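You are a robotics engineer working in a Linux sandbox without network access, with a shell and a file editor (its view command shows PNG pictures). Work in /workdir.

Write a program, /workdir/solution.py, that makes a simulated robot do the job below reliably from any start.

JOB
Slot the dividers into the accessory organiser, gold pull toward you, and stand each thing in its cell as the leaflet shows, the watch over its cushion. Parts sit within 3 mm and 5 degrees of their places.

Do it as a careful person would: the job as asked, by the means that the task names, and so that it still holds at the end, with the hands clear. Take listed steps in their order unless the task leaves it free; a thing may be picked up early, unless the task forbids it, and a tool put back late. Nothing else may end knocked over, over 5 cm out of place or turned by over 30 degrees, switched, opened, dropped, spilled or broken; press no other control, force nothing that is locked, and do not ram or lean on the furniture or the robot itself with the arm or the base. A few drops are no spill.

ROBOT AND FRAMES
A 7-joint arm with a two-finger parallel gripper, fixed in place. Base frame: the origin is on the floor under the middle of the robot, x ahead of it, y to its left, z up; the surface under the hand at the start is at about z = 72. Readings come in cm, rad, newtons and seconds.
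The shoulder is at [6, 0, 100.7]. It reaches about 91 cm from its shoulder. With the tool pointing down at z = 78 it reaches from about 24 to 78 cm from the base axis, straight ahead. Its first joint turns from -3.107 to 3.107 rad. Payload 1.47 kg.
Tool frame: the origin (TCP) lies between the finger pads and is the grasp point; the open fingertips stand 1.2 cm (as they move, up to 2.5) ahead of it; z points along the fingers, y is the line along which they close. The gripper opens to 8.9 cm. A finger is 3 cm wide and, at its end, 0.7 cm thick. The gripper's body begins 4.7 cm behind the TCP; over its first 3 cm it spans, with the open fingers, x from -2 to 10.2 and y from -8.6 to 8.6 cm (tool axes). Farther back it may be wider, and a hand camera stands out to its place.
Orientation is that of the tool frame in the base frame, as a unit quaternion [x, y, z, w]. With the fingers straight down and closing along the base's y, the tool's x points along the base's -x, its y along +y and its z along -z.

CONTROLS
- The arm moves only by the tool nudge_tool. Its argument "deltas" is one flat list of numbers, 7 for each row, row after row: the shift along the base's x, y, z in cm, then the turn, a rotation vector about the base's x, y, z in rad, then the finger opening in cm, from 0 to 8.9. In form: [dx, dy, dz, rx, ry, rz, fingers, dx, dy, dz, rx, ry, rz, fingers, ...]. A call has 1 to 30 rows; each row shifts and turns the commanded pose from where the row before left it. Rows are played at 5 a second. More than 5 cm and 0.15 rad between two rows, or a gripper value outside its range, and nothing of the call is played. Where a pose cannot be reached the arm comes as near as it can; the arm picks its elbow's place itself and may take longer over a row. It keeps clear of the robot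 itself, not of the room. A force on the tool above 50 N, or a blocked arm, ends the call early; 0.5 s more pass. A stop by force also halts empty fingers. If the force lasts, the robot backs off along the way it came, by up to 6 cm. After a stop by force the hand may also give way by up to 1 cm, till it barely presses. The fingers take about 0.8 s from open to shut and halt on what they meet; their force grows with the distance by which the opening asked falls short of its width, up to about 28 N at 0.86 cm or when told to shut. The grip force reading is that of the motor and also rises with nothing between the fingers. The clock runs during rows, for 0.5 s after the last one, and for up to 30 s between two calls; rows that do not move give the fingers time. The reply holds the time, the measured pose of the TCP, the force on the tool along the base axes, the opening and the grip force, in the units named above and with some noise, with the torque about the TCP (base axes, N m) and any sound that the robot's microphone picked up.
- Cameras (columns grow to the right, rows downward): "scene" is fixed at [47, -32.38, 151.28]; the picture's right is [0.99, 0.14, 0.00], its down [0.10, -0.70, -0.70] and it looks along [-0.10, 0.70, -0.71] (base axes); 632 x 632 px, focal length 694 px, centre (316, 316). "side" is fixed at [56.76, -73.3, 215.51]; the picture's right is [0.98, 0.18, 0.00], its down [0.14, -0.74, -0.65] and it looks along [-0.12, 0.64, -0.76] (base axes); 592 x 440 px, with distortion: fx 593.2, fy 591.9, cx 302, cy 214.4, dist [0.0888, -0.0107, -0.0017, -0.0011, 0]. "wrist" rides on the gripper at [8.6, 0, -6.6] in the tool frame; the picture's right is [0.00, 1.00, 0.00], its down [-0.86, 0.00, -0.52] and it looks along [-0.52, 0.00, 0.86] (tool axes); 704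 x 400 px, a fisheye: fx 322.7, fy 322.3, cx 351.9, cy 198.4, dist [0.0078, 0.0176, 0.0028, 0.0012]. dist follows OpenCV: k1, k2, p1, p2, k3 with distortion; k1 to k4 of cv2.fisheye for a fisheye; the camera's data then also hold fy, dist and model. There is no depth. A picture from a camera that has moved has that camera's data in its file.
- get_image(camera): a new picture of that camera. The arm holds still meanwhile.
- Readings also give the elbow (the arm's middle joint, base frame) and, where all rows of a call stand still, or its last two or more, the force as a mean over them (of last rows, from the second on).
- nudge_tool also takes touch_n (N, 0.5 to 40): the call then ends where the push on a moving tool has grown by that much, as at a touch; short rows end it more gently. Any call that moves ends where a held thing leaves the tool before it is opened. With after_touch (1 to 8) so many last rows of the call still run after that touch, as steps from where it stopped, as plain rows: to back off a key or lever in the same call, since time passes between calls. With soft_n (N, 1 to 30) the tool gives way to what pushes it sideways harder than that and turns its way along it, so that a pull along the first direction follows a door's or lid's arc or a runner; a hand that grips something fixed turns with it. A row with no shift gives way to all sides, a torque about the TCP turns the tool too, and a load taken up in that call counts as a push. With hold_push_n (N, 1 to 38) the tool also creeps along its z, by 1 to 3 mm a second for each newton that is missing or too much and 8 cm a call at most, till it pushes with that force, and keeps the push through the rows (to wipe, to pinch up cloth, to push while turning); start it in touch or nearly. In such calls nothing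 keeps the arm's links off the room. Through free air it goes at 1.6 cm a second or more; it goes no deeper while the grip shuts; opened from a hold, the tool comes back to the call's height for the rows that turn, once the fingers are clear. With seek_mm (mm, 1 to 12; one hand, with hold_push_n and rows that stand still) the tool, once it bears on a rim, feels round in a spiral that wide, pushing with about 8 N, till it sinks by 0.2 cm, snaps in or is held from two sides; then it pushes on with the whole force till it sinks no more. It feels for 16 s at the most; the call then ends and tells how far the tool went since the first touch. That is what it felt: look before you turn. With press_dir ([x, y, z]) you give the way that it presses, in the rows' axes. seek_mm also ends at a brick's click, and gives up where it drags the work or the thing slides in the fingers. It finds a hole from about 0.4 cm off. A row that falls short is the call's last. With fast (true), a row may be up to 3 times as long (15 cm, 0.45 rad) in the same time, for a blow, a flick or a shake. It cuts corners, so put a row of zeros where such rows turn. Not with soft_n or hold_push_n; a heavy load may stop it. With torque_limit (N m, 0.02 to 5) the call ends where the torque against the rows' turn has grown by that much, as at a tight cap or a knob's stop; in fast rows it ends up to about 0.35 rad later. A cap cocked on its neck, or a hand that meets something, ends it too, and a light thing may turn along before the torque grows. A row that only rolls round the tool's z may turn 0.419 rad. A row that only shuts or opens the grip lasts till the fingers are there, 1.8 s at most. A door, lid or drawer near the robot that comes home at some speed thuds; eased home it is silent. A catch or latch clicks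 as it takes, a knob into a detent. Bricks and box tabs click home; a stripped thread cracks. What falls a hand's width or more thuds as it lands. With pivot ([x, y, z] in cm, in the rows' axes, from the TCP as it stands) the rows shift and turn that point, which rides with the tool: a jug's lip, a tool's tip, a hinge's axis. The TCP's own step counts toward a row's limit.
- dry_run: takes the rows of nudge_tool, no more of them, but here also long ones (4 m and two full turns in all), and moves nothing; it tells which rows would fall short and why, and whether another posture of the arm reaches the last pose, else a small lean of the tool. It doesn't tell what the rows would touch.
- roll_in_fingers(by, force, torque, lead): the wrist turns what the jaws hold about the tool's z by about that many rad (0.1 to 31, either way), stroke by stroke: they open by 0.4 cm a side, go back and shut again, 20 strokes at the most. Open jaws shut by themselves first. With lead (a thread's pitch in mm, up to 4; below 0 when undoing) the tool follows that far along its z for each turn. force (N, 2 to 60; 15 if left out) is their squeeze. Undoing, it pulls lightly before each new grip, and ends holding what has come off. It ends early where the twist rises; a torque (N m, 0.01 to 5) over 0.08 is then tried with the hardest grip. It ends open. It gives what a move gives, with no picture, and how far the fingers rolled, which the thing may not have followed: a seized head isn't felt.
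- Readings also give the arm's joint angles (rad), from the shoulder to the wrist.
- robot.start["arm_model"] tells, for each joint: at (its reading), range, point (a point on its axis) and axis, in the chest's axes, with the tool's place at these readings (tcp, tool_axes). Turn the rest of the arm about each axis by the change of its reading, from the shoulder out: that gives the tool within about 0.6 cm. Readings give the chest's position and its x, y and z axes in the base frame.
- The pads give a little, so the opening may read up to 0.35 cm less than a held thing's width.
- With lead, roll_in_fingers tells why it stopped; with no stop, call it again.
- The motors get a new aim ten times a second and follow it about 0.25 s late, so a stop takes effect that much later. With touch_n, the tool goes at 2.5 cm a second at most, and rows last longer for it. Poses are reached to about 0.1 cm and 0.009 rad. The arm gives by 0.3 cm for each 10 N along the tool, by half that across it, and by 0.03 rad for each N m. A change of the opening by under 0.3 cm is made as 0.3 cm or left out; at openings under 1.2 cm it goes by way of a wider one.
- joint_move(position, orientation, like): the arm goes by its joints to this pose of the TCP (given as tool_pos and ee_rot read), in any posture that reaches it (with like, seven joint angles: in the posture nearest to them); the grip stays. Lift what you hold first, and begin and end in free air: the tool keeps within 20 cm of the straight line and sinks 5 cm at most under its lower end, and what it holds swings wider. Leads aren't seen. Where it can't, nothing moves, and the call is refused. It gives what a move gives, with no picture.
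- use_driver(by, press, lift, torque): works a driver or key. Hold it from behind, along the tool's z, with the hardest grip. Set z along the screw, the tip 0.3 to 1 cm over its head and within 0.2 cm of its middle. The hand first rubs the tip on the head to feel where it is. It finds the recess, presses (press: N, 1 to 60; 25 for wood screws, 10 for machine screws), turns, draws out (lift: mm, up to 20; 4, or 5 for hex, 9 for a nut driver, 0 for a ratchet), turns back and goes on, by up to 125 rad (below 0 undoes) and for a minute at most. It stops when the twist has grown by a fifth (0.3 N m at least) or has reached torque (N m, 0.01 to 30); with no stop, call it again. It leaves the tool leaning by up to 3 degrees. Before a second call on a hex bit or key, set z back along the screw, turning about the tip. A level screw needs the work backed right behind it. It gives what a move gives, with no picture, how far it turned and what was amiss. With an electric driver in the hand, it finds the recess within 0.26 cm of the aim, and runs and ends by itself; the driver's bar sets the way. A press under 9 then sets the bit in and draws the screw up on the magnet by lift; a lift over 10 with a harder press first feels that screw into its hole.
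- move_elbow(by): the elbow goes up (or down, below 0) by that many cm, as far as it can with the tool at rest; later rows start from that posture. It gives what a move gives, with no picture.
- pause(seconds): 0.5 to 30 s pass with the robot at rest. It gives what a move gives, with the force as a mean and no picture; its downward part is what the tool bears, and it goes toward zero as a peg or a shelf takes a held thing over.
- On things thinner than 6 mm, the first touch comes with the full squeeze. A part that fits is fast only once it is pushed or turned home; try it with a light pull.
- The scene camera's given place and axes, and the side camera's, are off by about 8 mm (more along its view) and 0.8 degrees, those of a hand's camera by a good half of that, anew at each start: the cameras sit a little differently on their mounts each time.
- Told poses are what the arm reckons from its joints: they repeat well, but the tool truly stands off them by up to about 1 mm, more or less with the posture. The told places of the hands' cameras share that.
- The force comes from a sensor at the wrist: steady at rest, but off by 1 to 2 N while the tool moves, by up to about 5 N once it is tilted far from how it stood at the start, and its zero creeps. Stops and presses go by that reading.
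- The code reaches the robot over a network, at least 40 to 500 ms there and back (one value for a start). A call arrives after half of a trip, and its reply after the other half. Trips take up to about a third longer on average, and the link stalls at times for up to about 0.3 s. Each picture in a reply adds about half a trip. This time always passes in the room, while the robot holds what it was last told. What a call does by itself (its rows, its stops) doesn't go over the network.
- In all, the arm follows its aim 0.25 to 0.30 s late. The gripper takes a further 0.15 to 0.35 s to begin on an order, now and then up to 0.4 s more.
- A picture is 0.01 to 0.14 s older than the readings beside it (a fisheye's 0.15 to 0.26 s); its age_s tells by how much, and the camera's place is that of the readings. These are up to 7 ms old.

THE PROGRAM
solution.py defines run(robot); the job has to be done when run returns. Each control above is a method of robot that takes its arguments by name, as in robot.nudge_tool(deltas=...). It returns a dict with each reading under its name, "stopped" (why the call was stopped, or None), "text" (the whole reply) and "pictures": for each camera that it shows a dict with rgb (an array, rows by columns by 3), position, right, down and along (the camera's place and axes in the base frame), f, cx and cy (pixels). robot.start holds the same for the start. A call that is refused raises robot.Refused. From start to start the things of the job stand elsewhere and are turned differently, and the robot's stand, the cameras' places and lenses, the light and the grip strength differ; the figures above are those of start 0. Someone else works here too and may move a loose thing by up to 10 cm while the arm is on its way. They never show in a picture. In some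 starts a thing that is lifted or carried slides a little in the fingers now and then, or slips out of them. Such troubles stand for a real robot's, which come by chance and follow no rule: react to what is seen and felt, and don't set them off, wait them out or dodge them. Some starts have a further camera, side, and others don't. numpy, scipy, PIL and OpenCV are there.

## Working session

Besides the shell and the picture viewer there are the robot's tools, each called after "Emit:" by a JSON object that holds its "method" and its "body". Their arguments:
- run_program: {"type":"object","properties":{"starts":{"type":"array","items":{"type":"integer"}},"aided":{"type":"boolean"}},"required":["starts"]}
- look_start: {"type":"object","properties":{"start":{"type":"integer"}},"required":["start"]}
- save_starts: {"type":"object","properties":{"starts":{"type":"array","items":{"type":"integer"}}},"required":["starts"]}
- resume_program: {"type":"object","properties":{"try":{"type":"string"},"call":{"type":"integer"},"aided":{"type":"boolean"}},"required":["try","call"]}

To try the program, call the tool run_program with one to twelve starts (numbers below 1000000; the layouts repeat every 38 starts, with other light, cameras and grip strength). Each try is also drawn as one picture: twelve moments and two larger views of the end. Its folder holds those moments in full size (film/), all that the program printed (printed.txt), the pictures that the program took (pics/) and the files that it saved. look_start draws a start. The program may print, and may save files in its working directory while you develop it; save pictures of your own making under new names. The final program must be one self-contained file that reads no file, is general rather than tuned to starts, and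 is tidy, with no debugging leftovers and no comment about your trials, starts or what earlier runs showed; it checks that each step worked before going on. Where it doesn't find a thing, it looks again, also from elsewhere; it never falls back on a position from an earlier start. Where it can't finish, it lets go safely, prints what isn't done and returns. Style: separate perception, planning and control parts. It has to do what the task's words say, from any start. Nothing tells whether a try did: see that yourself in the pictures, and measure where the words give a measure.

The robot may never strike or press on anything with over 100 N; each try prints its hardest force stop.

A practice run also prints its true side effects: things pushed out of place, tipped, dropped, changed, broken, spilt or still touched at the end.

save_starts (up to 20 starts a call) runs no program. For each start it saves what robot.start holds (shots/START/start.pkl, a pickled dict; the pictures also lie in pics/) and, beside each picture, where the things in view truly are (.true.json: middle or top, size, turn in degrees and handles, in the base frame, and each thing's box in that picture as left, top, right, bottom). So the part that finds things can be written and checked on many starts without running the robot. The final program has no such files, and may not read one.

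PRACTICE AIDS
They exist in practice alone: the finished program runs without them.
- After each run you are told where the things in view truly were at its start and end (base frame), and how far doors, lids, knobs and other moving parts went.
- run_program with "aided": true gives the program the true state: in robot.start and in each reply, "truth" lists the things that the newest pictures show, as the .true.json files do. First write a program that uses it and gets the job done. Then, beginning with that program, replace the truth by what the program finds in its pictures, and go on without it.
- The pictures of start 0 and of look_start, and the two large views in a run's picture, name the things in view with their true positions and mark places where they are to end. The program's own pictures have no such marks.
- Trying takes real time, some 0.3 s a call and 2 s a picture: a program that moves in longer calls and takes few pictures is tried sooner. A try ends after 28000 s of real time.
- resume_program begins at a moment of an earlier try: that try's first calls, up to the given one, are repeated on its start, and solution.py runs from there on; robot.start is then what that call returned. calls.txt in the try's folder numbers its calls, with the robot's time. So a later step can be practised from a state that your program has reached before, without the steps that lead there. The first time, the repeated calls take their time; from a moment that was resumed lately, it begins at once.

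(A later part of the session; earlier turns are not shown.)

```bash
cd /workdir && ls && wc -l src/*.py && cat src/a_geometry.py src/b_kit.py
```

```text
belts.py
build.py
cal.py
col.py
col2.py
col3.py
dbg.py
dev.py
e1.py
e2.py
e3.py
ed.py
geo.py
inhand.py
lg.sh
mont.py
p1.py
p2.py
p3.py
p4.py
pics
resume.py
runs
score.py
sheet.py
shots
slides.py
slog.py
solution.py
src
start0
t1.py
t10.py
t11.py
t12.py
t13.py
t14.py
t15.py
t16.py
t17.py
t2.py
t3.py
t4.py
t5.py
t6.py
t7.py
t8.py
t9.py
tmp
tr.py
v1.py
v2.py
v3.py
v4.py
v5.py
v6.py
x1.py
x2.py
x3.py
x4.py
x5.py
xlib.py
   171 src/a_geometry.py
   188 src/b_kit.py
   181 src/c_view.py
   196 src/d_fit.py
   313 src/e_find.py
   163 src/f_scene.py
    80 src/g_reach.py
   349 src/h_grasp.py
   154 src/i_plan.py
    86 src/j_arm.py
   365 src/k_job.py
  2246 total
"""Assemble the accessory organiser as its leaflet shows.

The file has five parts: geometry, the kit's catalogue, perception, planning and control.
Lengths are in cm and angles in rad. A thing's own frame has its origin in the middle of its
foot and its z axis upright; the organiser's gold pull lies on its own -y side.
"""
import contextlib
import itertools
from dataclasses import dataclass, field, replace
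from functools import cache, cached_property, partial

import cv2
import numpy as np
from scipy import ndimage
from scipy.optimize import least_squares
from scipy.spatial import ConvexHull, KDTree
from scipy.spatial.transform import Rotation

# ======================================================================================
# Geometry
# ======================================================================================

X, Y, Z = np.eye(3)
DEG = np.pi / 180


def unit(v):
    return v / (np.linalg.norm(v, axis=-1, keepdims=True) + 1e-12)


def wrap(angle, period=2 * np.pi):
    return (angle + period / 2) % period - period / 2


def turn(vector):
    """Rotation matrix of a rotation vector."""
    return cv2.Rodrigues(np.asarray(vector, float))[0]


def turn_vector(matrix):
    return Rotation.from_matrix(matrix).as_rotvec()


def swing(a, b):
    """Shortest rotation vector that takes direction a to direction b."""
    axis = np.cross(a, b)
    sine = np.linalg.norm(axis)
    return axis / (sine + 1e-12) * np.arctan2(sine, np.dot(a, b))


class Pose:
    """A rigid placement: rotation R and position p."""

    def __init__(self, R=None, p=(0, 0, 0)):
        self.R = np.eye(3) if R is None else np.asarray(R, float)
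        self.p = np.array(p, float)

    @staticmethod
    def flat(x, y, z=0.0, yaw=0.0):
        return Pose(turn(yaw * Z), (x, y, z))

    def __matmul__(self, other):
        return Pose(self.R @ other.R, self.R @ other.p + self.p)

    def inv(self):
        return Pose(self.R.T, -self.R.T @ self.p)

    def apply(self, points):
        return np.asarray(points, float) @ self.R.T + self.p

    def local(self, points):
        return (np.asarray(points, float) - self.p) @ self.R

    def shifted(self, offset):
        return Pose(self.R, self.p + offset)

    def turned(self, vector, about=None):
        """This pose rotated about a point, by default its own origin."""
        about = self.p if about is None else about
        rotation = turn(vector)
        return Pose(rotation @ self.R, about + rotation @ (self.p - about))

    def levelled(self, about=None):
        return self.turned(swing(self.R[:, 2], Z), about)

    @property
    def yaw(self):
        upright = turn(swing(self.R[:, 2], Z)) @ self.R
        return np.arctan2(upright[1, 0], upright[0, 0])

    @property
    def tilt(self):
        return np.arccos(np.clip(self.R[2, 2], -1, 1))

    def gap_to(self, other):
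        """Distance and angle to another pose."""
        return np.linalg.norm(other.p - self.p), np.linalg.norm(turn_vector(other.R @ self.R.T))


class Solid:
    """A convex body, given by its corner points."""

    def __init__(self, points, material=None):
        hull = ConvexHull(points)
        self.points = np.asarray(points, float)[hull.vertices]
        self.planes = np.unique(hull.equations.round(4), axis=0).astype(np.float32)
        self.material = material
        self.centre = (self.points.min(0) + self.points.max(0)) / 2
        self.radius = np.linalg.norm(self.points - self.centre, axis=1).max()

    def distance(self, points):
        """Signed distance to the nearest face plane: negative inside, never too large outside."""
        return (points @ self.planes[:, :3].T + self.planes[:, 3]).max(-1)

    def skin(self, spacing):
        """Points spread over the surface, edges included."""
        rows = []
        for corners in self.points[ConvexHull(self.points).simplices]:
            count = int(np.linalg.norm(corners - np.roll(corners, 1, 0), axis=1).max() / spacing) + 2
            u, v = np.triu_indices(count)
            rows.append(np.stack([u, v - u, count - 1 - v], 1) / (count - 1) @ corners)
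        points = np.vstack([self.points, *rows])
        return points[np.unique((points / (spacing, spacing, 0.6 * spacing)).round(), axis=0, return_index=True)[1]]

    def crossed(self, eye, points, grow=0.0):
        """Which of the segments from the eye to the points pass through the body."""
        normals = self.planes[:, :3]
        start = normals @ eye.astype(np.float32) + self.planes[:, 3] - np.float32(grow)
        rate = (points - eye).astype(np.float32) @ normals.T
        rate[np.abs(rate) < 1e-6] = 1e-6
        t = -start / rate
        enter = np.where(rate < 0, t, 0).max(1)
        leave = np.where(rate > 0, t, 1).min(1)
        return enter < np.minimum(leave, 1)


def box(xs, ys, zs, material=None):
    return Solid(np.array(list(itertools.product(xs, ys, zs)), float), material)


def circle(radius, z, count=32):
    a = np.arange(count) * 2 * np.pi / count
    return np.stack([radius * np.cos(a), radius * np.sin(a), np.full(count, float(z))], 1)


def rounded_square(half, corner, z, count=5):
    quarter = np.linspace(0, np.pi / 2, count)
    arc = np.stack([half - corner + corner * np.cos(quarter), half - corner + corner * np.sin(quarter),
                    np.full(count, float(z))], 1)
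    return np.vstack([arc @ turn(k * np.pi / 2 * Z).T for k in range(4)])


def lathe(profile, material=None):
    """A round body from (radius, height) pairs."""
    return Solid(np.vstack([circle(r, z) for r, z in profile]), material)


def square_column(profile, material=None):
    """A body with rounded upright edges from (half width, corner radius, height) triples."""
    return Solid(np.vstack([rounded_square(*row) for row in profile]), material)


def resample(path, count, lengths=None):
    """Evenly spaced points on a closed polygon, with their tangents."""
    step = np.roll(path, -1, 0) - path
    lengths = np.linalg.norm(step, axis=1) if lengths is None else lengths
    ends = np.cumsum(lengths)
    at = (np.arange(count) + 0.5) * ends[-1] / count
    k = np.searchsorted(ends, at)
    part = 1 - (ends[k] - at) / lengths[k]
    return path[k] + step[k] * part[:, None], unit(step[k])


# ======================================================================================
# Catalogue: the kit's parts and where the leaflet puts them
# ======================================================================================

TABLE_HEIGHT = 72.0
BOARD_HALF = np.array([44.0, 16.5])
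FELT_HALF = BOARD_HALF - 0.6
BOARD_THICKNESS = 0.9
TRAY_HALF = np.array([10.9, 9.7])
TRAY_WALL, TRAY_HEIGHT, TRAY_FLOOR = 0.6, 4.3, 1.3
CELL = np.array([7.0, 6.2])
DIVIDER_HEIGHT, DIVIDER_THICKNESS = 3.0, 0.4
LEAFLET_HALF_WIDTH, LEAFLET_LENGTH, LEAFLET_LEAN = 20.9, 30.7, 30 * DEG


@dataclass
class Mark:
    """A closed curve on a surface: a step in shade, or a thin line (ridge)."""
    path: np.ndarray
    ridge: bool = False
    weight: float = 1.0


@dataclass
class Hold:
    """A way to grip: the stretch of an axis that the pads may bear on, and the width across it."""
    low: float
    high: float
    width: float
    axis: Pose = field(default_factory=Pose)  # its z is the gripped axis, its y the closing direction
    cost: float = 0.0
    pitches: range = range(-168, 181, 12)  # of the fingers against the axis, in degrees


def end_to_end(height, radius):
    """A hold on the foot and the top of a thing that lies on its side."""
    return Hold(-radius, radius, height, Pose(turn(np.pi / 2 * X), height / 2 * Z), 1.5, range(-24, 25, 24))


@dataclass(eq=False)
class Kind:
    name: str
    solids: list
    marks: list = field(default_factory=list)
    symmetry: int = 1  # turns about its axis that look alike; 0 for a round thing
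    holds: list = field(default_factory=list)
    bore: float = 0.0  # radius of a hole along the axis
    coiled: bool = False
    drum: bool = False  # looks much the same either way up
    give: float = 0.15  # by how much less than its width a grip on it reads
    notches: list = field(default_factory=list)  # a divider's: their middles

    def __post_init__(self):
        self.points = np.vstack([s.points for s in self.solids])
        self.height = self.points[:, 2].max()
        self.middle = np.array([0, 0, self.height / 2])
        self.reach = np.linalg.norm(self.points - self.middle, axis=1).max()
        self.plate = bool(self.notches)
        self.pale = not self.plate and self.solids[0].material in ('white', 'grey')

    @cached_property
    def skin(self):
        return np.vstack([s.skin(max(0.4, self.reach / 25)) for s in self.solids])


def spiral(first, last, z):
    """One turn about the axis, from the +x side round to it, with a changing radius."""
    ring = circle(1, z, 48)
    ring[:, :2] *= np.linspace(first, last, len(ring))[:, None]
    return ring


def belt(name, material):
    buckle = np.array([(2.3, y, z) for y, z in ((-1.07, 0.35), (1.07, 0.35), (1.07, 3.6), (-1.07, 3.6))])
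    return Kind(name, [Solid(np.vstack([spiral(2.11, 2.39, z) for z in (0, 4)]), material)],
                [Mark(spiral(2.11, 2.39, 4)), Mark(spiral(0.61, 0.89, 4)), Mark(buckle, True, 2.0)],
                1, [Hold(0.5, 4.0, 5.0), end_to_end(4.0, 2.1)], coiled=True, drum=True)


def varnish(name, material):
    return Kind(name, [lathe([(1.4, 0), (1.72, 0.24), (1.72, 2.85), (1.32, 3.4), (0.77, 3.82)], material),
                       lathe([(0.77, 3.82), (0.66, 7.2)], 'black')],
                [], 0, [Hold(4.0, 7.2, 1.6), Hold(0.3, 2.9, 3.45), end_to_end(7.2, 0.6)])


def scent_bottle(name):
    return Kind(name, [square_column([(1.9, 0.47, 0), (1.9, 0.47, 4.5), (1.14, 0.47, 5.3)], 'amber'),
                       lathe([(1.07, 5.3), (1.07, 7.2)], 'gold')],
                [Mark(circle(1.07, 7.2))], 4, [Hold(0.3, 4.5, 3.8), end_to_end(7.2, 1.0)])


def cushion(name):
    return Kind(name, [lathe([(2.53, 0), (2.53, 3.2)], 'grey'), lathe([(1.9, 3.2), (1.9, 5.35), (1.5, 6)], 'grey')],
                [Mark(circle(2.53, 3.2)), Mark(circle(1.5, 6))], 0,
                [Hold(3.3, 5.35, 3.8), Hold(0.3, 3.2, 5.05), end_to_end(6.0, 1.5)], give=0.4)


def ring_case(name, material):
    shell = square_column([(1.8, 0.72, 0), (2, 0.72, 0.3), (2, 0.72, 3.8), (1.65, 0.72, 4.6)], material)
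    return Kind(name, [shell], [Mark(rounded_square(2.02, 0.72, 2.48), ridge=True)], 4,
                [Hold(0.3, 4.1, 4.0), end_to_end(4.6, 1.6)], drum=True)


def balm_pot(name):
    return Kind(name, [lathe([(2.15, 0), (2.35, 3.35), (2.35, 4.6)], 'green')],
                [Mark(circle(2.36, 3.35), ridge=True)], 0, [Hold(0.3, 4.6, 4.7), end_to_end(4.6, 2.1)], drum=True)


def watch(name):
    return Kind(name, [lathe([(2.42, 0), (2.42, 1.8)], 'gold'), box((-0.95, 0.95), (-2.88, -2.3), (0, 1.8), 'gold')],
                [Mark(circle(2.28, 1.8), True, 0.5)], 1, [Hold(0.2, 1.8, 4.9), end_to_end(1.8, 2.4)], bore=2.15)


def divider(name, material, half, notch_at, notches_up):
    y = (-DIVIDER_THICKNESS / 2, DIVIDER_THICKNESS / 2)
    low, high = (0, DIVIDER_HEIGHT / 2), (DIVIDER_HEIGHT / 2, DIVIDER_HEIGHT)
    whole, cut = (low, high) if notches_up else (high, low)
    near, far = notch_at - 0.27, notch_at + 0.27
    solids = [box((-half, half), y, whole, material)] + [box(x, y, cut, material) for x in ((-half, -far), (-near, near), (far, half))]
    holds = [Hold(0.3, DIVIDER_HEIGHT, DIVIDER_THICKNESS, Pose(p=x * X), 0.25 * abs(x)) for x in (0, 1.2, -1.2, 6.2, -6.2, 7.5, -7.5)]
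    return Kind(name, solids, [], 2, holds, notches=[np.array([x, 0, np.mean(cut)]) for x in (-notch_at, notch_at)])


def organiser():
    outer, inner, top = TRAY_HALF, TRAY_HALF - TRAY_WALL + 0.02, TRAY_HEIGHT - 0.05
    corners = np.array([(-1, -1), (1, -1), (1, 1), (-1, 1), (-1, -1)])
    walls = [Solid([(*(c * half), z) for c in corners[k:k + 2]
                    for half, z in ((outer, 0), (outer, top), (inner + 0.12, 0), (inner, top))], 'mahogany')
             for k in range(4)]
    lining = box(*zip(-inner, inner), (TRAY_FLOOR - 0.02, TRAY_FLOOR), 'lining')
    holds = [Hold(1.8, TRAY_HEIGHT, TRAY_WALL, Pose.flat(*(side * (TRAY_HALF - TRAY_WALL / 2)), 0, yaw + flip), 0, range(-48, 49, 12))
             for side, yaw in (((0, 1), 0), ((1, 0), np.pi / 2), ((-1, 0), np.pi / 2)) for flip in (0, np.pi)]
    return Kind('organiser', [*walls, lining], [], 2, holds)


def leaflet(thickness):
    top = LEAFLET_LENGTH * np.array([np.sin(LEAFLET_LEAN), np.cos(LEAFLET_LEAN)])
    return Kind('leaflet', [Solid([(x, *yz) for x in (-LEAFLET_HALF_WIDTH, LEAFLET_HALF_WIDTH)
                                   for yz in ((0, 0), top, (thickness, 0))])])


def cell(column, row, z=0.0):
    return Pose(p=(column * CELL[0], row * CELL[1], TRAY_FLOOR + z))


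BOARD = Kind('board', [box((-FELT_HALF[0], FELT_HALF[0]), (-FELT_HALF[1], FELT_HALF[1]), (-0.01, 0), 'felt')])
LEAFLET_SHEET, LEAFLET_STAND = leaflet(0.1), leaflet(19.3)
HOLDERS = Kind('holders', [box((x - 0.85, x + 0.85), (-0.85, 0.85), (0, 1.1)) for x in (-6.5, 6.5)])
TRAY = organiser()
PULL = Kind('pull', [box((-2.1, 2.1), (-TRAY_HALF[1] - 1.3, -TRAY_HALF[1]), (2.8, 3.5), 'gold')])
LONG_DIVIDER = divider('long divider', 'white', 10.2, CELL[0] / 2, True)
SHORT_DIVIDER = divider('short divider', 'rose', 9.0, CELL[1] / 2, False)
CUSHION, WATCH = cushion('watch cushion'), watch('watch')

# The leaflet's steps in their order: each part with its place in the organiser's frame.
LEAFLET_STEPS = [
    (LONG_DIVIDER, cell(0, 0.5)), (LONG_DIVIDER, cell(0, -0.5)),
    (SHORT_DIVIDER, cell(-0.5, 0).turned(np.pi / 2 * Z)), (SHORT_DIVIDER, cell(0.5, 0).turned(np.pi / 2 * Z)),
    (belt('tan belt', 'tan'), cell(-1, 1)), (scent_bottle('scent bottle'), cell(0, 1)),
    (belt('navy belt', 'navy'), cell(1, 1)),
    (varnish('red varnish', 'red'), cell(-1, 0)), (CUSHION, cell(0, 0)),
    (varnish('white varnish', 'white'), cell(1, 0)),
    (ring_case('purple ring case', 'purple'), cell(-1, -1)), (balm_pot('balm pot'), cell(0, -1)),
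    (ring_case('teal ring case', 'teal'), cell(1, -1)),
    (WATCH, cell(0, 0, 3.2))]
DIVIDER_STEPS, THING_STEPS = range(4), range(4, len(LEAFLET_STEPS))

# Each material's colour against the felt's (see View.colours): the mean, and the lower triangle
# of the root of the covariance.
PALETTE = {
    'amber': ((0.13, 0.39, -0.75), (0.340, -0.017, 0.043, -0.018, -0.108, 0.126)),
    'black': ((-0.60, 0.13, -0.12), (0.337, -0.015, 0.063, -0.012, -0.005, 0.045)),
    'felt': ((0.00, 0.00, 0.00), (0.237, -0.002, 0.026, 0.001, -0.008, 0.023)),
    'gold': ((-0.07, 0.30, -0.72), (0.446, -0.008, 0.084, -0.004, -0.138, 0.086)),
    'green': ((0.43, -0.18, -0.32), (0.298, -0.015, 0.040, 0.003, 0.005, 0.027)),
    'grey': ((0.08, 0.10, -0.10), (0.365, -0.014, 0.033, 0.008, -0.016, 0.027)),
    'lining': ((0.20, 0.28, -0.14), (0.248, 0.001, 0.022, 0.001, -0.002, 0.020)),
    'mahogany': ((-0.58, 0.49, -0.21), (0.377, -0.016, 0.106, -0.007, -0.041, 0.043)),
    'navy': ((-0.28, -0.03, 0.24), (0.356, 0.001, 0.059, -0.004, -0.056, 0.044)),
    'purple': ((-0.08, 0.40, 0.40), (0.331, -0.011, 0.074, 0.013, 0.104, 0.061)),
    'red': ((-0.25, 1.05, -0.07), (0.319, -0.028, 0.212, -0.023, 0.048, 0.092)),
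    'rose': ((0.03, 0.47, -0.08), (0.369, -0.017, 0.038, 0.002, -0.002, 0.027)),
    'tan': ((-0.01, 0.47, -0.55), (0.320, -0.010, 0.037, 0.002, -0.046, 0.052)),
    'teal': ((-0.15, -0.50, -0.12), (0.313, -0.023, 0.186, 0.017, -0.024, 0.031)),
    'white': ((0.52, 0.12, -0.20), (0.380, -0.011, 0.030, 0.002, -0.012, 0.026)),
    'wood': ((0.43, 0.28, -0.42), (0.291, -0.024, 0.035, 0.026, -0.032, 0.037))}
```

```bash
cd /workdir && cat src/h_grasp.py
```

```text
FULL_OPENING = 8.9
CARRY_HEIGHT = 9.0  # over the board: above the tallest thing
MOST_LEAN = 62 * DEG
GAPS = (1.1, 0.6, 0.35, 0.2)  # between a part and each open finger


class Shape:
    """Several solids that move as one, set up for quick distances."""

    def __init__(self, solids):
        most = max(len(s.planes) for s in solids)
        planes = np.array([np.resize(s.planes, (most, 4)) for s in solids]).transpose(1, 0, 2)
        self.normals, self.offsets = planes[..., :3].reshape(-1, 3), planes[..., 3, None]
        self.corners = np.vstack([s.points for s in solids])
        self.low, self.high = self.corners.min(0) - 2, self.corners.max(0) + 2

    def distance(self, pose, points):
        """From the shape at a pose to the nearest of the points; 2 if none is nearer."""
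        local = pose.local(points)
        local = local[np.all((local > self.low) & (local < self.high), 1)].astype(np.float32)
        planes = (self.normals @ local.T).reshape(*self.offsets.shape[:2], -1) + self.offsets
        return float(planes.max(0).min(initial=2.0))


@cache
def _hand_shape(opening):
    wrist = Solid(np.vstack([circle(r, z, 8) for r, z in ((5.0, -8.5), (6.5, -14), (6.5, -30))]))
    return Shape([*finger_solids(opening), box((-2.2, 2.2), (-4.3, 4.3), (-9, -4.7)),
                  box((0, 10.2), (-2.5, 2.5), (-10, -4.7)), wrist])


def hand_shape(opening):
    return _hand_shape(round(min(opening, FULL_OPENING) * 20) / 20)


@cache
def crate(kind):
    return Shape([box(*zip(kind.points.min(0), kind.points.max(0)))])


@dataclass(eq=False)
class Grasp:
    tool: Pose  # in the part's frame
    width: float
    cost: float = 0.0
    sink: float = 0.0  # how much further the fingers feel their way, down to what the part lies on


def hold_grasps(hold):
    """The grasps in which the pads bear on enough of a hold."""
    tip, axis = fingertip_lead(hold.width), np.arange(hold.low + 0.025, hold.high, 0.05)[:, None] * Z
    for pitch in np.array(hold.pitches) * DEG:
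        R = pointing_down(0) @ turn(pitch * Y)
        spacing = 0.45 if pitch and hold.high > 2 else 0.225
        for depth in (1.0, 0.2) if 0.5 < abs(np.sin(pitch)) < 0.94 else (1.0,):
            for height in np.arange(hold.high + 0.6, hold.low - 0.6, -spacing):
                tool = Pose(R, height * Z - (tip - depth) * R[:, 2])
                x, _, z = tool.local(axis).T
                bearing = 0.05 * np.sum((np.abs(x) < 1.4) & (z < tip) & (z > tip - 3.8))
                if bearing >= 0.75:
                    yield Grasp(hold.axis @ tool, hold.width, hold.cost + min(abs(pitch) / 0.5, 2) + 0.5 * (1 - depth)
                                + 1.2 * max(0, 1.8 - bearing) + 0.1 * max(0, 2.6 - bearing))


def edge_grasps(kind):
    """Grasps on the long edges of a divider that lies flat, with the fingertips just above it."""
    for x, roll, pitch, flip in itertools.product(np.linspace(-8, 8, 7), np.arange(-30, 31, 10) * DEG,
                                                  np.arange(-24, 25, 12) * DEG, (0, np.pi)):
        R = turn((np.pi / 2 + roll) * X) @ turn(pitch * Y) @ turn(flip * Z)
        reach = fingertip_lead(DIVIDER_HEIGHT) + 0.3 + 1.5 * (abs(np.tan(pitch)) - abs(np.sin(roll)))
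        yield Grasp(Pose(R, kind.middle + x * X - reach * R[:, 2]), DIVIDER_HEIGHT,
                    3 + 0.15 * abs(x) + 2 * abs(roll) + 3 * abs(pitch), 1.0)


@cache
def grasp_families(kind):
    """All grasps of a kind, best first. Those of one family differ only by a turn about the part's axis."""
    def fits(grasp):
        return all(hand_shape(grasp.width + 0.3).distance(grasp.tool @ Pose(p=d * Z), kind.skin) > 0.02 for d in (0.4, -2))
    count = 1 if kind is TRAY else kind.symmetry if kind.symmetry > 1 else 24
    spins, families = [Pose.flat(0, 0, 0, 2 * np.pi * k / count) for k in range(count)], []
    for grasp in itertools.chain(*map(hold_grasps, kind.holds), edge_grasps(kind) if kind.plate else ()):
        if kind.symmetry == 1 or fits(grasp):
            family = [replace(grasp, tool=spin @ grasp.tool) for spin in spins]
            families.append(list(filter(fits, family)) if kind.symmetry == 1 else family)
    return sorted(filter(None, families), key=lambda family: family[0].cost)


@cache
def exact_families(kind):
    """The same, for moves after which a buckle or a watch face has to point the right way."""
    families = grasp_families(kind)
    return [[grasp] for family in families for grasp in family] if kind.symmetry == 1 else families


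class Room:
    """What the hand has to keep clear of: the ground, and points on the things that stand on it."""

    def __init__(self, board, skins):
        self.board, self.points = board, np.vstack([np.empty((0, 3)), *skins])

    def around(self, point, radius):
        return Room(self.board, [self.points[np.linalg.norm(self.points - point, axis=1) < radius]])

    def headroom(self, shape, pose):
        corners = pose.apply(shape.corners)
        return (corners[:, 2] - ground_under(self.board, corners, 0.6)).min()

    def clearance(self, shape, pose):
        return min(shape.distance(pose, self.points), self.headroom(shape, pose))


@dataclass
class Contact:
    """The hand at a part that is picked up or set down."""
    grasp: Grasp
    tool: Pose
    opening: float
    leeway: float
    cost: float


@dataclass(eq=False)
class Site:
    """A part's pose, now or to come, with the ways in which the hand can get at it there."""
    kinematics: Kinematics
    room: Room
    kind: Kind
    pose: Pose
    least: float  # leeway that the fingers need
    failed: list  # tool poses at which a grip went wrong
    gaps: tuple = GAPS

    def __post_init__(self):
        self.room = self.room.around(self.pose.p, 42)
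        self.safe = self.room.board.pose.p[2] + CARRY_HEIGHT
        self.rise = max(self.safe - self.pose.apply(self.kind.points)[:, 2].min(), 3.0)
        self.rated = {}

    @cached_property
    def reached(self):
        """The grasps that the arm can come to, withdraw from and lift."""
        grasps = [g for family in grasp_families(self.kind) for g in family if self.pose.R[2] @ g.tool.R[:, 2] < -np.cos(MOST_LEAN)]
        if not grasps:
            return set()
        tools = [self.pose @ g.tool for g in grasps]
        joints, reached = self.kinematics.solve(tools + [self.withdrawn(t) for t in tools] + [self.lifted(t) for t in tools])
        reached = reached.reshape(3, -1).all(0) & (np.ptp(joints.reshape(3, -1, 7), axis=0).max(1) < 1.3)
        return set(itertools.compress(grasps, reached))

    def withdrawn(self, tool):
        return tool @ Pose(p=-Z * np.clip((self.safe + 1.5 - tool.p[2]) / -tool.R[2, 2], 4.0, 12.0))

    def lifted(self, tool):
        return tool.shifted(self.rise * Z)

    def contact(self, grasp):
        """The safest opening for a grasp here, or None if there is none."""
        if grasp not in self.rated:
            self.rated[grasp] = self._rate(grasp) if grasp in self.reached else None
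        return self.rated[grasp]

    def _rate(self, grasp):
        tool, shut = self.pose @ grasp.tool, hand_shape(grasp.width)
        headroom = self.room.headroom(shut, tool)
        if headroom < 0.25 or shut.distance(tool, self.room.points) < self.least:
            return None
        leeway, opening = -1.0, None
        for gap in self.gaps:
            if gap > leeway:
                spread = hand_shape(grasp.width + 2 * gap)
                free = min(spread.distance(tool, self.room.points), gap, 2 * self.room.headroom(spread, tool) + 0.2)
                if free > leeway:
                    leeway, opening = free, min(grasp.width + 2 * gap, FULL_OPENING)
        if leeway < self.least:
            return None
        on_the_way = [(hand_shape(opening), tool @ Pose(p=-3 * Z)), (hand_shape(opening), self.withdrawn(tool)),
                      (shut, tool.shifted(3 * Z)), (shut, self.lifted(tool))]
        if any(shape.distance(pose, self.room.points) < min(leeway, 0.4) - 0.05 for shape, pose in on_the_way):
            return None
        lean = np.arccos(-tool.R[2, 2].clip(-1, 1))
        failures = sum(np.linalg.norm(tool.p - other.p) < 1.5 and abs(tool.R[:, 1] @ other.R[:, 1]) > 0.94 for other in self.failed)
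        cost = (lean / 0.7) ** 2 + 2.5 * max(0, 0.5 - leeway) + 0.3 * max(0, 1.0 - leeway) + 1.5 * max(0, 0.5 - headroom)
        return Contact(grasp, tool, opening, leeway, cost + 0.8 * failures)

    def best(self, family, prefer):
        """The best contact of a family of grasps, rather one with the tool turned as preferred."""
        def cost(contact):
            return contact.cost + 0.03 * (3 - np.trace(prefer.T @ contact.tool.R))
        return min(filter(None, map(self.contact, family)), key=cost, default=None)


@dataclass
class Transfer:
    """Take a part from one site to another."""
    body: Body
    source: Site
    take: Contact
    target: Site
    put: Contact
    cost: float
    final: bool  # whether the target is the part's place in the organiser


class Mover:
    """Plans the moves of one part, as if some others were gone."""

    def __init__(self, kinematics, scene, body, gone=()):
        self.kinematics, self.scene, self.body, self.kind = kinematics, scene, body, body.kind
        others = scene.bodies(body, *gone)
        self.room = Room(scene.board, [b.skin for b in others])
        fixtures = (scene.tray, *scene.holders, *scene.seated())
        self.loose = Room(scene.board, [b.skin for b in others if b not in fixtures and (self.kind, b.kind) != (WATCH, CUSHION)])
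        self.source = self.site(body.pose)

    def site(self, pose, least=0.0, gaps=GAPS):
        return Site(self.kinematics, self.room, self.kind, pose, least, self.scene.failed_grips, gaps)

    def margin(self, pose):
        """How far loose things are from the way straight down to a pose."""
        shape = Shape(self.kind.solids)
        return min(shape.distance(pose.shifted(height * Z), self.loose.points) for height in (0.5, 2, 4, 6))

    def between(self, source, target, families=grasp_families, limit=np.inf, final=False):
        """The cheapest transfer between two sites, if one costs less than the limit."""
        best, away = None, pointing_down(self.scene.board.pose.yaw + np.pi / 2)
        outward = pointing_down(self.kinematics.bearing(source.pose.p))
        for family in families(self.kind):
            if family[0].cost >= limit:
                break
            if source.reached.isdisjoint(family) or not (put := target.best(family, away)):
                continue
            cost = family[0].cost + put.cost * (2 if final else 1)
            if cost < limit and (take := source.best(family, outward)) and cost + take.cost < limit:
                limit = cost + take.cost
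                best = Transfer(self.body, source, take, target, put, limit, final)
        return best

    # ---- places to put it down on the way

    def open_poses(self, yaw, roll, count):
        """Poses on the board with room all round, in easy reach and rather near the part."""
        board, R = self.scene.board.pose, turn((self.scene.board.pose.yaw + yaw * DEG) * Z) @ turn(roll * DEG * X)
        corners = (self.kind.points - self.kind.middle) @ R.T
        spots = Plan(board, BOARD_HALF - 3.5, 1.0).points().reshape(-1, 3)
        rims = spots[:, None] + resample(corners[ConvexHull(corners[:, :2]).vertices] * (1, 1, 0), 16)[0]
        free = KDTree(self.room.points[:, :2]).query(rims[..., :2])[0].min(1)
        range_off = np.abs(np.linalg.norm((spots - self.kinematics.shoulder)[:, :2], axis=1) - 48)
        merit = np.minimum(free, 5.5) - 0.2 * np.maximum(range_off - 10, 0) - 0.02 * np.linalg.norm(spots - self.body.middle, axis=1)
        merit[(free < 1.5) | np.any(np.abs(board.local(rims)[..., :2]) > BOARD_HALF - 1, (1, 2))] = -np.inf
        poses = []
        while len(poses) < count and merit.max() > -np.inf:
            spot = spots[merit.argmax()]
            poses.append(Pose(R, spot - corners[:, 2].min() * Z - R @ self.kind.middle))
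            merit[np.linalg.norm(spots - spot, axis=1) < 6] = -np.inf
        return poses

    def open_sites(self, yaws, roll, count):
        ranks = itertools.zip_longest(*(self.open_poses(yaw, roll, count) for yaw in yaws))
        return [self.site(pose, 0.3) for rank in ranks for pose in rank if pose]

    @cached_property
    def stands(self):
        return self.open_sites({0: (0,), 1: (0, 50, -50, 100, -100), 2: (0, 90), 4: (0, 45)}[self.kind.symmetry], 0, 4)

    @cached_property
    def beds(self):
        return self.open_sites((90, 270, 45, 315, 135, 225, 0, 180), 90, 2)

    @cached_property
    def shelves(self):
        """Sites for a flat divider across a corner of the organiser, from which it can be scooped up by one end."""
        poses = []
        for signs, offset in itertools.product(itertools.product((-1, 1), (-1, 1)), (2.3, -2.3)):
            outward = unit(np.array([*signs, 0.0]))
            R = np.column_stack([np.cross(Z, outward), Z, outward])
            middle = np.r_[signs * TRAY_HALF, TRAY_HEIGHT + DIVIDER_THICKNESS / 2] - 5 * outward + offset * R[:, 0]
            poses.append(self.scene.tray.pose @ Pose(R, middle - R @ self.kind.middle))
        scoops = [(pose, self.scooping(pose)) for pose in poses if self.margin(pose) > 1]
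        rated = [(scoop.cost - 2 * min(scoop.take.leeway, 1.2), pose) for pose, scoop in scoops if scoop]
        return [self.site(pose) for _, pose in sorted(rated, key=lambda r: r[0])]

    # ---- moves

    def to_any(self, source, targets):
        return next(filter(None, (self.between(source, target) for target in targets)), None)

    def straight_to(self, target):
        return self.between(self.source, target, exact_families, final=True)

    def toward(self, target):
        """The move to the part's place, or the first of two by way of a stand if that is much safer."""
        best = self.straight_to(target)
        limit = best.cost - 1.5 if best else np.inf
        if limit < 3 or (best and self.kind.plate):
            return best
        for k, stand in enumerate(self.stands):
            onward = self.between(stand, target, exact_families, limit, True)
            if first := onward and self.between(self.source, stand, exact_families, limit - onward.cost):
                best, limit = first, first.cost + onward.cost
            if best and k >= 2:
                break
        return best

    def scooping(self, pose):
        """A move that stands up a divider whose top edge juts out: the lower finger tips it into the grip."""
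        if abs(pose.R[2, 2]) > 0.4:
            return None
        up, angle = pose.R[:, 1] * np.sign(pose.R[2, 1]), 31 * DEG - np.arcsin(pose.R[2, 2])
        tipping = angle * np.cross(pose.R[:, 2], up)
        tipped = pose.turned(tipping, pose.apply(DIVIDER_HEIGHT * Z)).shifted(DIVIDER_HEIGHT * np.tan(angle) * turn(tipping) @ up)
        return self.to_any(self.site(tipped, 0.3, (2.5,)), self.stands)

    def raising(self, source):
        """A move that stands the part up in the open; for a flat divider, the next of two that do."""
        move = self.to_any(source, self.stands)
        if self.kind.plate:
            return move or self.scooping(source.pose) or self.to_any(source, self.shelves)
        return move

    def laying(self):
        """A move that lays the part down in the open, so that it can be raised from there."""
        for bed in self.beds:
            targets = [bed]
            if self.kind.plate:  # held by its faces, it is let go aslant and falls flat
                targets.append(self.site(bed.pose.turned(45 * DEG * bed.pose.R[:, 0], bed.pose.apply((0, -0.2, DIVIDER_HEIGHT)))))
            if (move := self.to_any(self.source, targets)) and self.raising(bed):
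                return move
        return None

    def advance(self, step):
        """The part's own next move toward its place."""
        goal, tumbled = self.scene.goal(step), step in self.scene.tumbled
        if self.margin(self.body.pose) < -0.5 or self.margin(goal) < -0.1:
            return None
        move = None if tumbled else self.toward(self.site(goal))
        if not move and (tumbled or self.body.pose.tilt > 25 * DEG):
            return self.raising(self.source) or self.laying()
        return move

    def aside(self, point):
        """A move that takes the part well away from a point."""
        def far(sites):
            return [site for site in sites if np.linalg.norm(site.pose.apply(self.kind.middle) - point) > 8 + self.kind.reach]
        if self.margin(self.body.pose) < -0.5:
            return None
        return self.to_any(self.source, far(self.stands)) or self.to_any(self.source, far(self.beds))
```

```bash
cd /workdir && cat src/i_plan.py src/j_arm.py src/g_reach.py
```

```text
# Views all over the board: the camera's x and y on it, then heading, pitch and roll in degrees.
# The spread of turns and leans is what shows how the camera sits on its mount.
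SURVEY = [(-32, -6, 160, 20, 0), (-20, 6, 90, 20, 0), (-4, -14, -20, -15, 0), (2, 10, 90, 35, 0),
          (14, -18, -10, 0, 30), (22, -8, 30, 20, 0), (24, 18, 90, 25, 0), (48, 10, 90, 10, 30),
          (48, -4, 10, -10, 0), (36, -14, 170, 15, -30), (26, 4, 190, 20, 0), (6, -2, 170, -15, 0)]
SURVEY_HEIGHT = 29.0  # over the board: above the leaflet


class Planner:
    def __init__(self, kinematics, scene):
        self.kinematics, self.scene = kinematics, scene

    def room(self, *without):
        return Room(self.scene.board, [body.skin for body in self.scene.bodies(*without)])

    def roomy(self, pose):
        """Whether the hand may sway by a few cm at a pose."""
        room, spread = self.room(), hand_shape(FULL_OPENING)
        return all(room.clearance(spread, pose.shifted(3 * way)) > 1 for way in (X, -X, Y, -Y, -Z))

    # ---- where to look from

    def survey_poses(self, shift=(0, 0)):
        board, poses = self.scene.board.pose, []
        for x, y, heading, pitch, roll in SURVEY:
            R = pointing_down(board.yaw + heading * DEG) @ turn(pitch * DEG * Y) @ turn(roll * DEG * X)
            place = board.apply((x + shift[0], y + shift[1], SURVEY_HEIGHT)) - R @ CAMERA_MOUNT.p * (1, 1, 0)
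            tries = [Pose(R, place + d * self.kinematics.inward(place)) for d in (0, 4, -4, 8, -8, 12, -12, 16, 20, 24, 28)]
            poses += [pose for pose, ok in zip(tries, self.kinematics.reaches(tries)) if ok][:1]
        return poses

    def viewpoint(self, target, heading, offset):
        """A free tool pose with the camera as near as may be to an offset (ahead, aside, up) from a target."""
        wish, tries = target + turn(heading * Z) @ offset, []
        for pull, rise, spin, off_axis in itertools.product((0, 3, 6, 10, 15, -5, -10), (0, 5), (0, 25, -25, 55, -55, 90, -90, 140, -140), (None, 36)):
            eye = wish + pull * self.kinematics.inward(wish) + rise * Z
            upright = pointing_down(heading + spin * DEG)
            x, y, z = (target - eye) @ upright
            fore, side = np.arctan2(-x, z), np.arctan2(y, np.hypot(x, z))
            pitch = (np.clip(fore, 14 * DEG, 32 * DEG) if off_axis is None else off_axis * DEG) - fore
            R = upright @ turn(pitch * Y) @ turn((np.clip(side, -0.5, 0.5) - side) * X)
            tries.append((abs(pull) / 5 + rise / 4 + abs(spin) / 60 + abs(pitch), Pose(R, eye - R @ CAMERA_MOUNT.p)))
        poses = [pose for _, pose in sorted(tries, key=lambda t: t[0])]
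        room, spread = self.room(), hand_shape(FULL_OPENING)
        low = self.scene.board.pose.p[2] + CARRY_HEIGHT - 0.5
        return next((pose for pose, ok in zip(poses, self.kinematics.reaches(poses))
                     if ok and pose.apply(spread.corners)[:, 2].min() > low and room.clearance(spread, pose) > 1.5), None)

    def close_views(self, body):
        """Poses from which to measure a body."""
        heading = self.kinematics.bearing(body.middle)
        if body.kind is TRAY:
            offsets = [(13, 9, 23), (13, -9, 23), (1, 0, 25)]
            heading = self.scene.board.pose.yaw + np.pi / 2
        elif body.kind.plate:
            offsets = [(10, 6, 19), (-6, -6, 19)]
            heading += wrap(np.arctan2(body.pose.R[1, 0], body.pose.R[0, 0]) + np.pi / 2 - heading, np.pi)
        else:
            offsets = [(5.5, 7.5, 17.5), (5.5, -7.5, 17.5)]
        poses = [self.viewpoint(body.middle, heading, np.array(o, float)) for o in offsets]
        return [pose for pose in poses if pose]

    # ---- how to get there

    def route(self, start, end, opening, load=None):
        """Poses that lead from start to end through free air. A load is a body with its pose in the tool frame."""
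        room, shapes = self.room(*([load[0]] if load else [])), [(hand_shape(opening), Pose())]
        if load:
            shapes.append((crate(load[0].kind), load[1]))

        def clearance(pose):
            return min(room.clearance(shape, pose @ place) for shape, place in shapes)

        def stepped_back(pose, rise, pull):
            lean = lean_and_heading(pose.R)[0] * min(pull / 16, 1)
            return pose.turned(-lean).shifted(rise * Z + pull * self.kinematics.inward(pose.p))
        needed, rated = min(1.9 if load else 1.3, clearance(start), clearance(end)) - 0.05, []
        for rise, pull in ((0, 0), (3, 0), (3, 6), (7, 3), (7, 12), (3, -8), (14, 8), (14, 20), (20, 14)):
            stops = [start, stepped_back(start, rise, pull), stepped_back(end, rise, pull), end] if rise else [start, end]
            poses = [pose for a, b in zip(stops, stops[1:]) for pose in self.kinematics.line(a, b, 2.5 if load else 4.5)]
            joints, _ = self.kinematics.solve(poses)
            beyond = np.mean((joints[:, 3] < 0.45) | (joints[:, 3] > 3.05) | (np.abs(joints[:, 6]) > 3.0))
            flaw = 5 * max(0, needed - min(map(clearance, poses))) + 3 * beyond
            if not flaw:
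                return poses
            rated.append((flaw + 0.01 * rise, poses))
        return min(rated, key=lambda r: r[0])[1]

    # ---- how to move a part

    def mover(self, body, gone=()):
        return Mover(self.kinematics, self.scene, body, gone)

    def touch_up(self, step):
        """A move that sets a part down again at its place."""
        mover = self.mover(self.scene.parts[step])
        if mover.margin(mover.body.pose) < -0.5:
            return None
        return mover.straight_to(mover.site(self.scene.goal(step)))

    def transfer(self, step):
        """The next move toward a step's goal: one of its own part, or one that takes a neighbour out of the way."""
        scene, body = self.scene, self.scene.parts[step]
        if move := self.mover(body).advance(step):
            return move
        ends = np.array([body.middle, scene.goal(step).apply(body.kind.middle)])
        near = [(scene.in_place(k), np.linalg.norm(ends - part.middle, axis=1).min(), part) for k, part in enumerate(scene.parts)
                if part and part is not body and part not in scene.seated()]
        near = [part for placed, distance, part in sorted(near, key=lambda n: n[1] + 4 * n[0]) if distance < body.kind.reach + 10]
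        for count in range(1, min(len(near), 5) + 1):
            if self.mover(body, near[:count]).advance(step):
                return next(filter(None, (self.mover(other).aside(body.middle) for other in reversed(near[:count]))), None)
        return None

    # ---- how to turn the organiser

    def turning(self):
        """A grip on a wall and the tool poses that turn the organiser's pull toward the robot, just off the board."""
        tray, board = self.scene.tray, self.scene.board.pose
        room, start = self.room(tray, *self.scene.contents()), board.inv() @ tray.pose
        points = board.local(room.points)

        def margin(states, lift):
            flat = np.unique((points[(points[:, 2] > lift - 0.8) & (points[:, 2] < lift + 5), :2] * 2).round() / 2, axis=0)
            x, y = (flat[np.abs(flat[:, 0]) < 32] - states[:, None, :2]).transpose(2, 0, 1)
            c, s = np.cos(states[:, 2:]), np.sin(states[:, 2:])
            u, v = np.abs(c * x + s * y), c * y - s * x
            walls = np.maximum(u - TRAY_HALF[0], np.abs(v) - TRAY_HALF[1])
            return np.minimum(walls, np.maximum(u - 2.1, np.abs(v + TRAY_HALF[1]) - 1.3)).min(1, initial=9.0)

        def sweep(*stops):
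            return np.vstack([np.linspace(a, b, 2 + int(max(np.linalg.norm((b - a)[:2]) / 2, abs(b - a)[2] / 0.1)))[1:]
                              for a, b in itertools.pairwise(np.array(stops, float))])
        spots = np.array(list(itertools.product(np.arange(-8, 8.1), np.arange(-8, 6.1), [0])))
        end = spots[np.argmax(np.minimum(margin(spots, 0), 5) - 0.25 * np.linalg.norm(spots - Y, axis=1))]
        source = self.mover(tray).site(tray.pose, 0.2)
        takes = sorted(filter(None, map(source.contact, source.reached)), key=lambda t: t.cost + t.grasp.cost)[:40]
        for lift, yaw in itertools.product((0.5, 4.0, CARRY_HEIGHT), (start.yaw, start.yaw - np.copysign(2 * np.pi, start.yaw))):
            first = (*start.p[:2], yaw)
            ways = [sweep(first, (x, y, a * yaw), (x, y, (1 - a) * yaw), end) for x, y, _ in spots[::2] for a in (1, 0.75, 0.5)]
            least = min(1.2, margin(np.array([first]), lift)[0] - 0.3)
            margins = [margin(way, lift).min() for way in ways]
            best = int(np.argmax([min(m, 2.5) - 0.01 * len(way) for m, way in zip(margins, ways)]))
            if margins[best] < least:
                continue
            for take in takes:
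                tools = [board @ Pose.flat(x, y, start.p[2] + lift, a) @ take.grasp.tool for x, y, a in ways[best]]
                joints, reached = self.kinematics.solve([take.tool, *tools])
                if (reached.all() and np.abs(np.diff(joints, axis=0)).max() < 1
                        and all(room.clearance(hand_shape(TRAY_WALL), tool) > 0.7 for tool in tools)):
                    return source, take, lift, tools
        return None


# ======================================================================================
# Control
# ======================================================================================

class Trouble(Exception):
    """A step did not go as planned."""


class Impasse(Trouble):
    """No way is known to do a step."""


class Arm:
    """The robot's controls in terms of tool poses."""

    def __init__(self, robot, kinematics):
        self.robot, self.kinematics = robot, kinematics
        self.reading, self.asked = robot.start, FULL_OPENING
        self.aim = self.pose  # where the rows have put the commanded pose

    @property
    def pose(self):
        return Pose(Rotation.from_quat(self.reading['ee_rot']).as_matrix(), self.reading['tool_pos'])

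    @property
    def opening(self):
        return self.reading['width']

    @property
    def wrench(self):
        return np.r_[self.reading['contact_force'], self.reading['moment']]

    def note(self, reading):
        """Take in a reply. The tool scatters a little about its aim, so small misses count only in part."""
        self.reading = reading
        distance, angle = self.aim.gap_to(self.pose)
        share = 1.0 if reading['stopped'] or distance > 0.3 or angle > 0.02 else 0.3
        self.aim = self.aim.turned(share * turn_vector(self.pose.R @ self.aim.R.T)).shifted(share * (self.pose.p - self.aim.p))

    def follow(self, poses, rest=0, **options):
        """Go through the poses and rest for some rows. Tells whether nothing stopped the arm."""
        poses = list(poses) + [poses[-1] if poses else self.aim] * rest
        for k in range(0, len(poses), 30):
            stops = [self.aim, *poses[k:k + 30]]
            rows = [[*(b.p - a.p), *turn_vector(b.R @ a.R.T), self.asked] for a, b in itertools.pairwise(stops)]
            try:
                reading = self.robot.nudge_tool(deltas=np.ravel(rows).tolist(), **options)
            except self.robot.Refused:
                return False
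            self.aim = stops[-1]
            if reading['stopped'] or k + 30 >= len(poses):
                self.note(reading)
                return not reading['stopped']

    def go(self, goal, step=2.0, rest=0):
        return self.follow(self.kinematics.line(self.aim, goal, step), rest)

    def feel(self, goal, step, push):
        """Go straight to a pose unless something is touched. Tells whether nothing was."""
        return self.follow(self.kinematics.line(self.aim, goal, step), touch_n=push)

    def is_at(self, goal, slack=0.25):
        distance, angle = self.pose.gap_to(goal)
        return distance < slack and angle < slack / 8

    def grip(self, opening):
        opening = float(np.clip(opening, 0, FULL_OPENING))
        if opening != self.asked:
            self.asked = opening
            self.follow([], 1)

    def tidy_posture(self):
        """Bring the elbow back up if it has wandered, since the plans count on that posture."""
        joints, reached = self.kinematics.solve([self.pose])
        if reached[0] and np.abs(joints[0] - self.reading['joint angles'])[[2, 6]].max() > 0.3:
            try:
                self.note(self.robot.joint_move(position=self.reading['tool_pos'], orientation=self.reading['ee_rot'],
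                                                like=joints[0].tolist()))
            except self.robot.Refused:
                return
            self.follow([], 2)

    def picture(self):
        return self.robot.get_image(camera='wrist')['pictures']['wrist']


# ======================================================================================
# Planning
# ======================================================================================

def pointing_down(heading):
    """Tool orientation with the fingers straight down and the camera on the heading's side."""
    return turn(heading * Z) @ np.diag([1.0, -1, -1])


def lean_and_heading(R):
    lean = swing(-Z, R[:, 2])
    upright = turn(-lean) @ R
    return lean, np.arctan2(upright[1, 0], upright[0, 0])


class Kinematics:
    """Which tool poses the arm reaches with its elbow up, and the straight ways between them."""

    def __init__(self, start):
        model = start['arm_model']
        chest = Pose(np.array(start['chest axes']).T, start['chest position'])
        self.zero = np.array(model['at'])
        self.axes, self.points = np.array(model['axis']) @ chest.R.T, chest.apply(model['point'])
        self.tool = chest @ Pose(np.array(model['tool_axes']).T, model['tcp'])
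        self.shoulder = self.points[1]
        self.low, self.high = (np.array(model['range']) + (0.2, -0.2)).T
        self.low[3:6], self.high[4] = (0.55, -1.4, 0.05), 1.4  # keep off the stretched elbow and the straight wrist

    def bearing(self, point):
        return np.arctan2(point[1] - self.shoulder[1], point[0] - self.shoulder[0])

    def inward(self, point):
        return unit((self.shoulder - point) * (1, 1, 0))

    def forward(self, joints):
        R, p = np.tile(np.eye(3), (len(joints), 1, 1)), np.zeros((len(joints), 3))
        axes, points = [], []
        for axis, point, angle in zip(self.axes, self.points, (joints - self.zero).T):
            axes.append(R @ axis)
            points.append(R @ point + p)
            R = R @ Rotation.from_rotvec(np.outer(angle, axis)).as_matrix()
            p = points[-1] - R @ point
        return R @ self.tool.R, R @ self.tool.p + p, np.stack(axes, 1), np.stack(points, 1)

    def solve(self, poses):
        """Joint angles for tool poses, and which of the poses are reached."""
        goal_R, goal_p = np.array([q.R for q in poses]), np.array([q.p for q in poses])
        joints = np.tile([0, 0, 0, 1.5, 0, 1.4, 0.0], (len(poses), 1))
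        joints[:, 0] = self.bearing((goal_p - 20 * goal_R[:, :, 2]).T)
        joints[:, 6] = wrap(joints[:, 0] - np.arctan2(goal_R[:, 1, 0] + goal_R[:, 0, 1], goal_R[:, 0, 0] - goal_R[:, 1, 1]))
        free = [0, 1, 3, 4, 5, 6]
        for _ in range(16):
            R, p, axes, points = self.forward(joints)
            error = np.hstack([(goal_p - p) / 30, Rotation.from_matrix(goal_R @ R.transpose(0, 2, 1)).as_rotvec()])
            slope = np.concatenate([np.cross(axes, p[:, None] - points) / 30, axes], 2)[:, free]
            step = np.linalg.solve(slope @ slope.transpose(0, 2, 1) + 2e-3 * np.eye(6), slope @ error[..., None])[..., 0]
            joints[:, free] += step / np.maximum(np.abs(step).max(1, keepdims=True) / 0.4, 1)
        joints[:, 6] = wrap(joints[:, 6])
        off_base = np.linalg.norm(goal_p[:, :2] - self.shoulder[:2], axis=1) > 20
        return joints, (np.abs(error).max(1) < 3e-3) & off_base & np.all((joints > self.low) & (joints < self.high), 1)

    def reaches(self, poses):
        return self.solve(poses)[1]

    def line(self, a, b, step=4.5, angle=0.14):
        """Poses from a on to b, turning the way that keeps the last joint within its range."""
        (lean_a, heading_a), (lean_b, heading_b) = lean_and_heading(a.R), lean_and_heading(b.R)
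        spin = wrap(heading_b - heading_a)
        if abs(spin) > 0.3:
            bearing_a, bearing_b = self.bearing(a.p - 20 * a.R[:, 2]), self.bearing(b.p - 20 * b.R[:, 2])
            spin = wrap(bearing_b - bearing_a) - wrap(bearing_b - heading_b) + wrap(bearing_a - heading_a)
        count = int(np.ceil(max(np.linalg.norm(b.p - a.p) / step, np.hypot(spin, np.linalg.norm(lean_b - lean_a)) / angle, 1)))
        while True:
            poses = [Pose(turn(lean_a + t * (lean_b - lean_a)) @ pointing_down(heading_a + t * spin), a.p + t * (b.p - a.p))
                     for t in np.arange(1, count + 1) / count]
            if all(q.gap_to(r)[1] <= angle + 0.005 for q, r in zip([a] + poses, poses)):
                return poses
            count += 1
```

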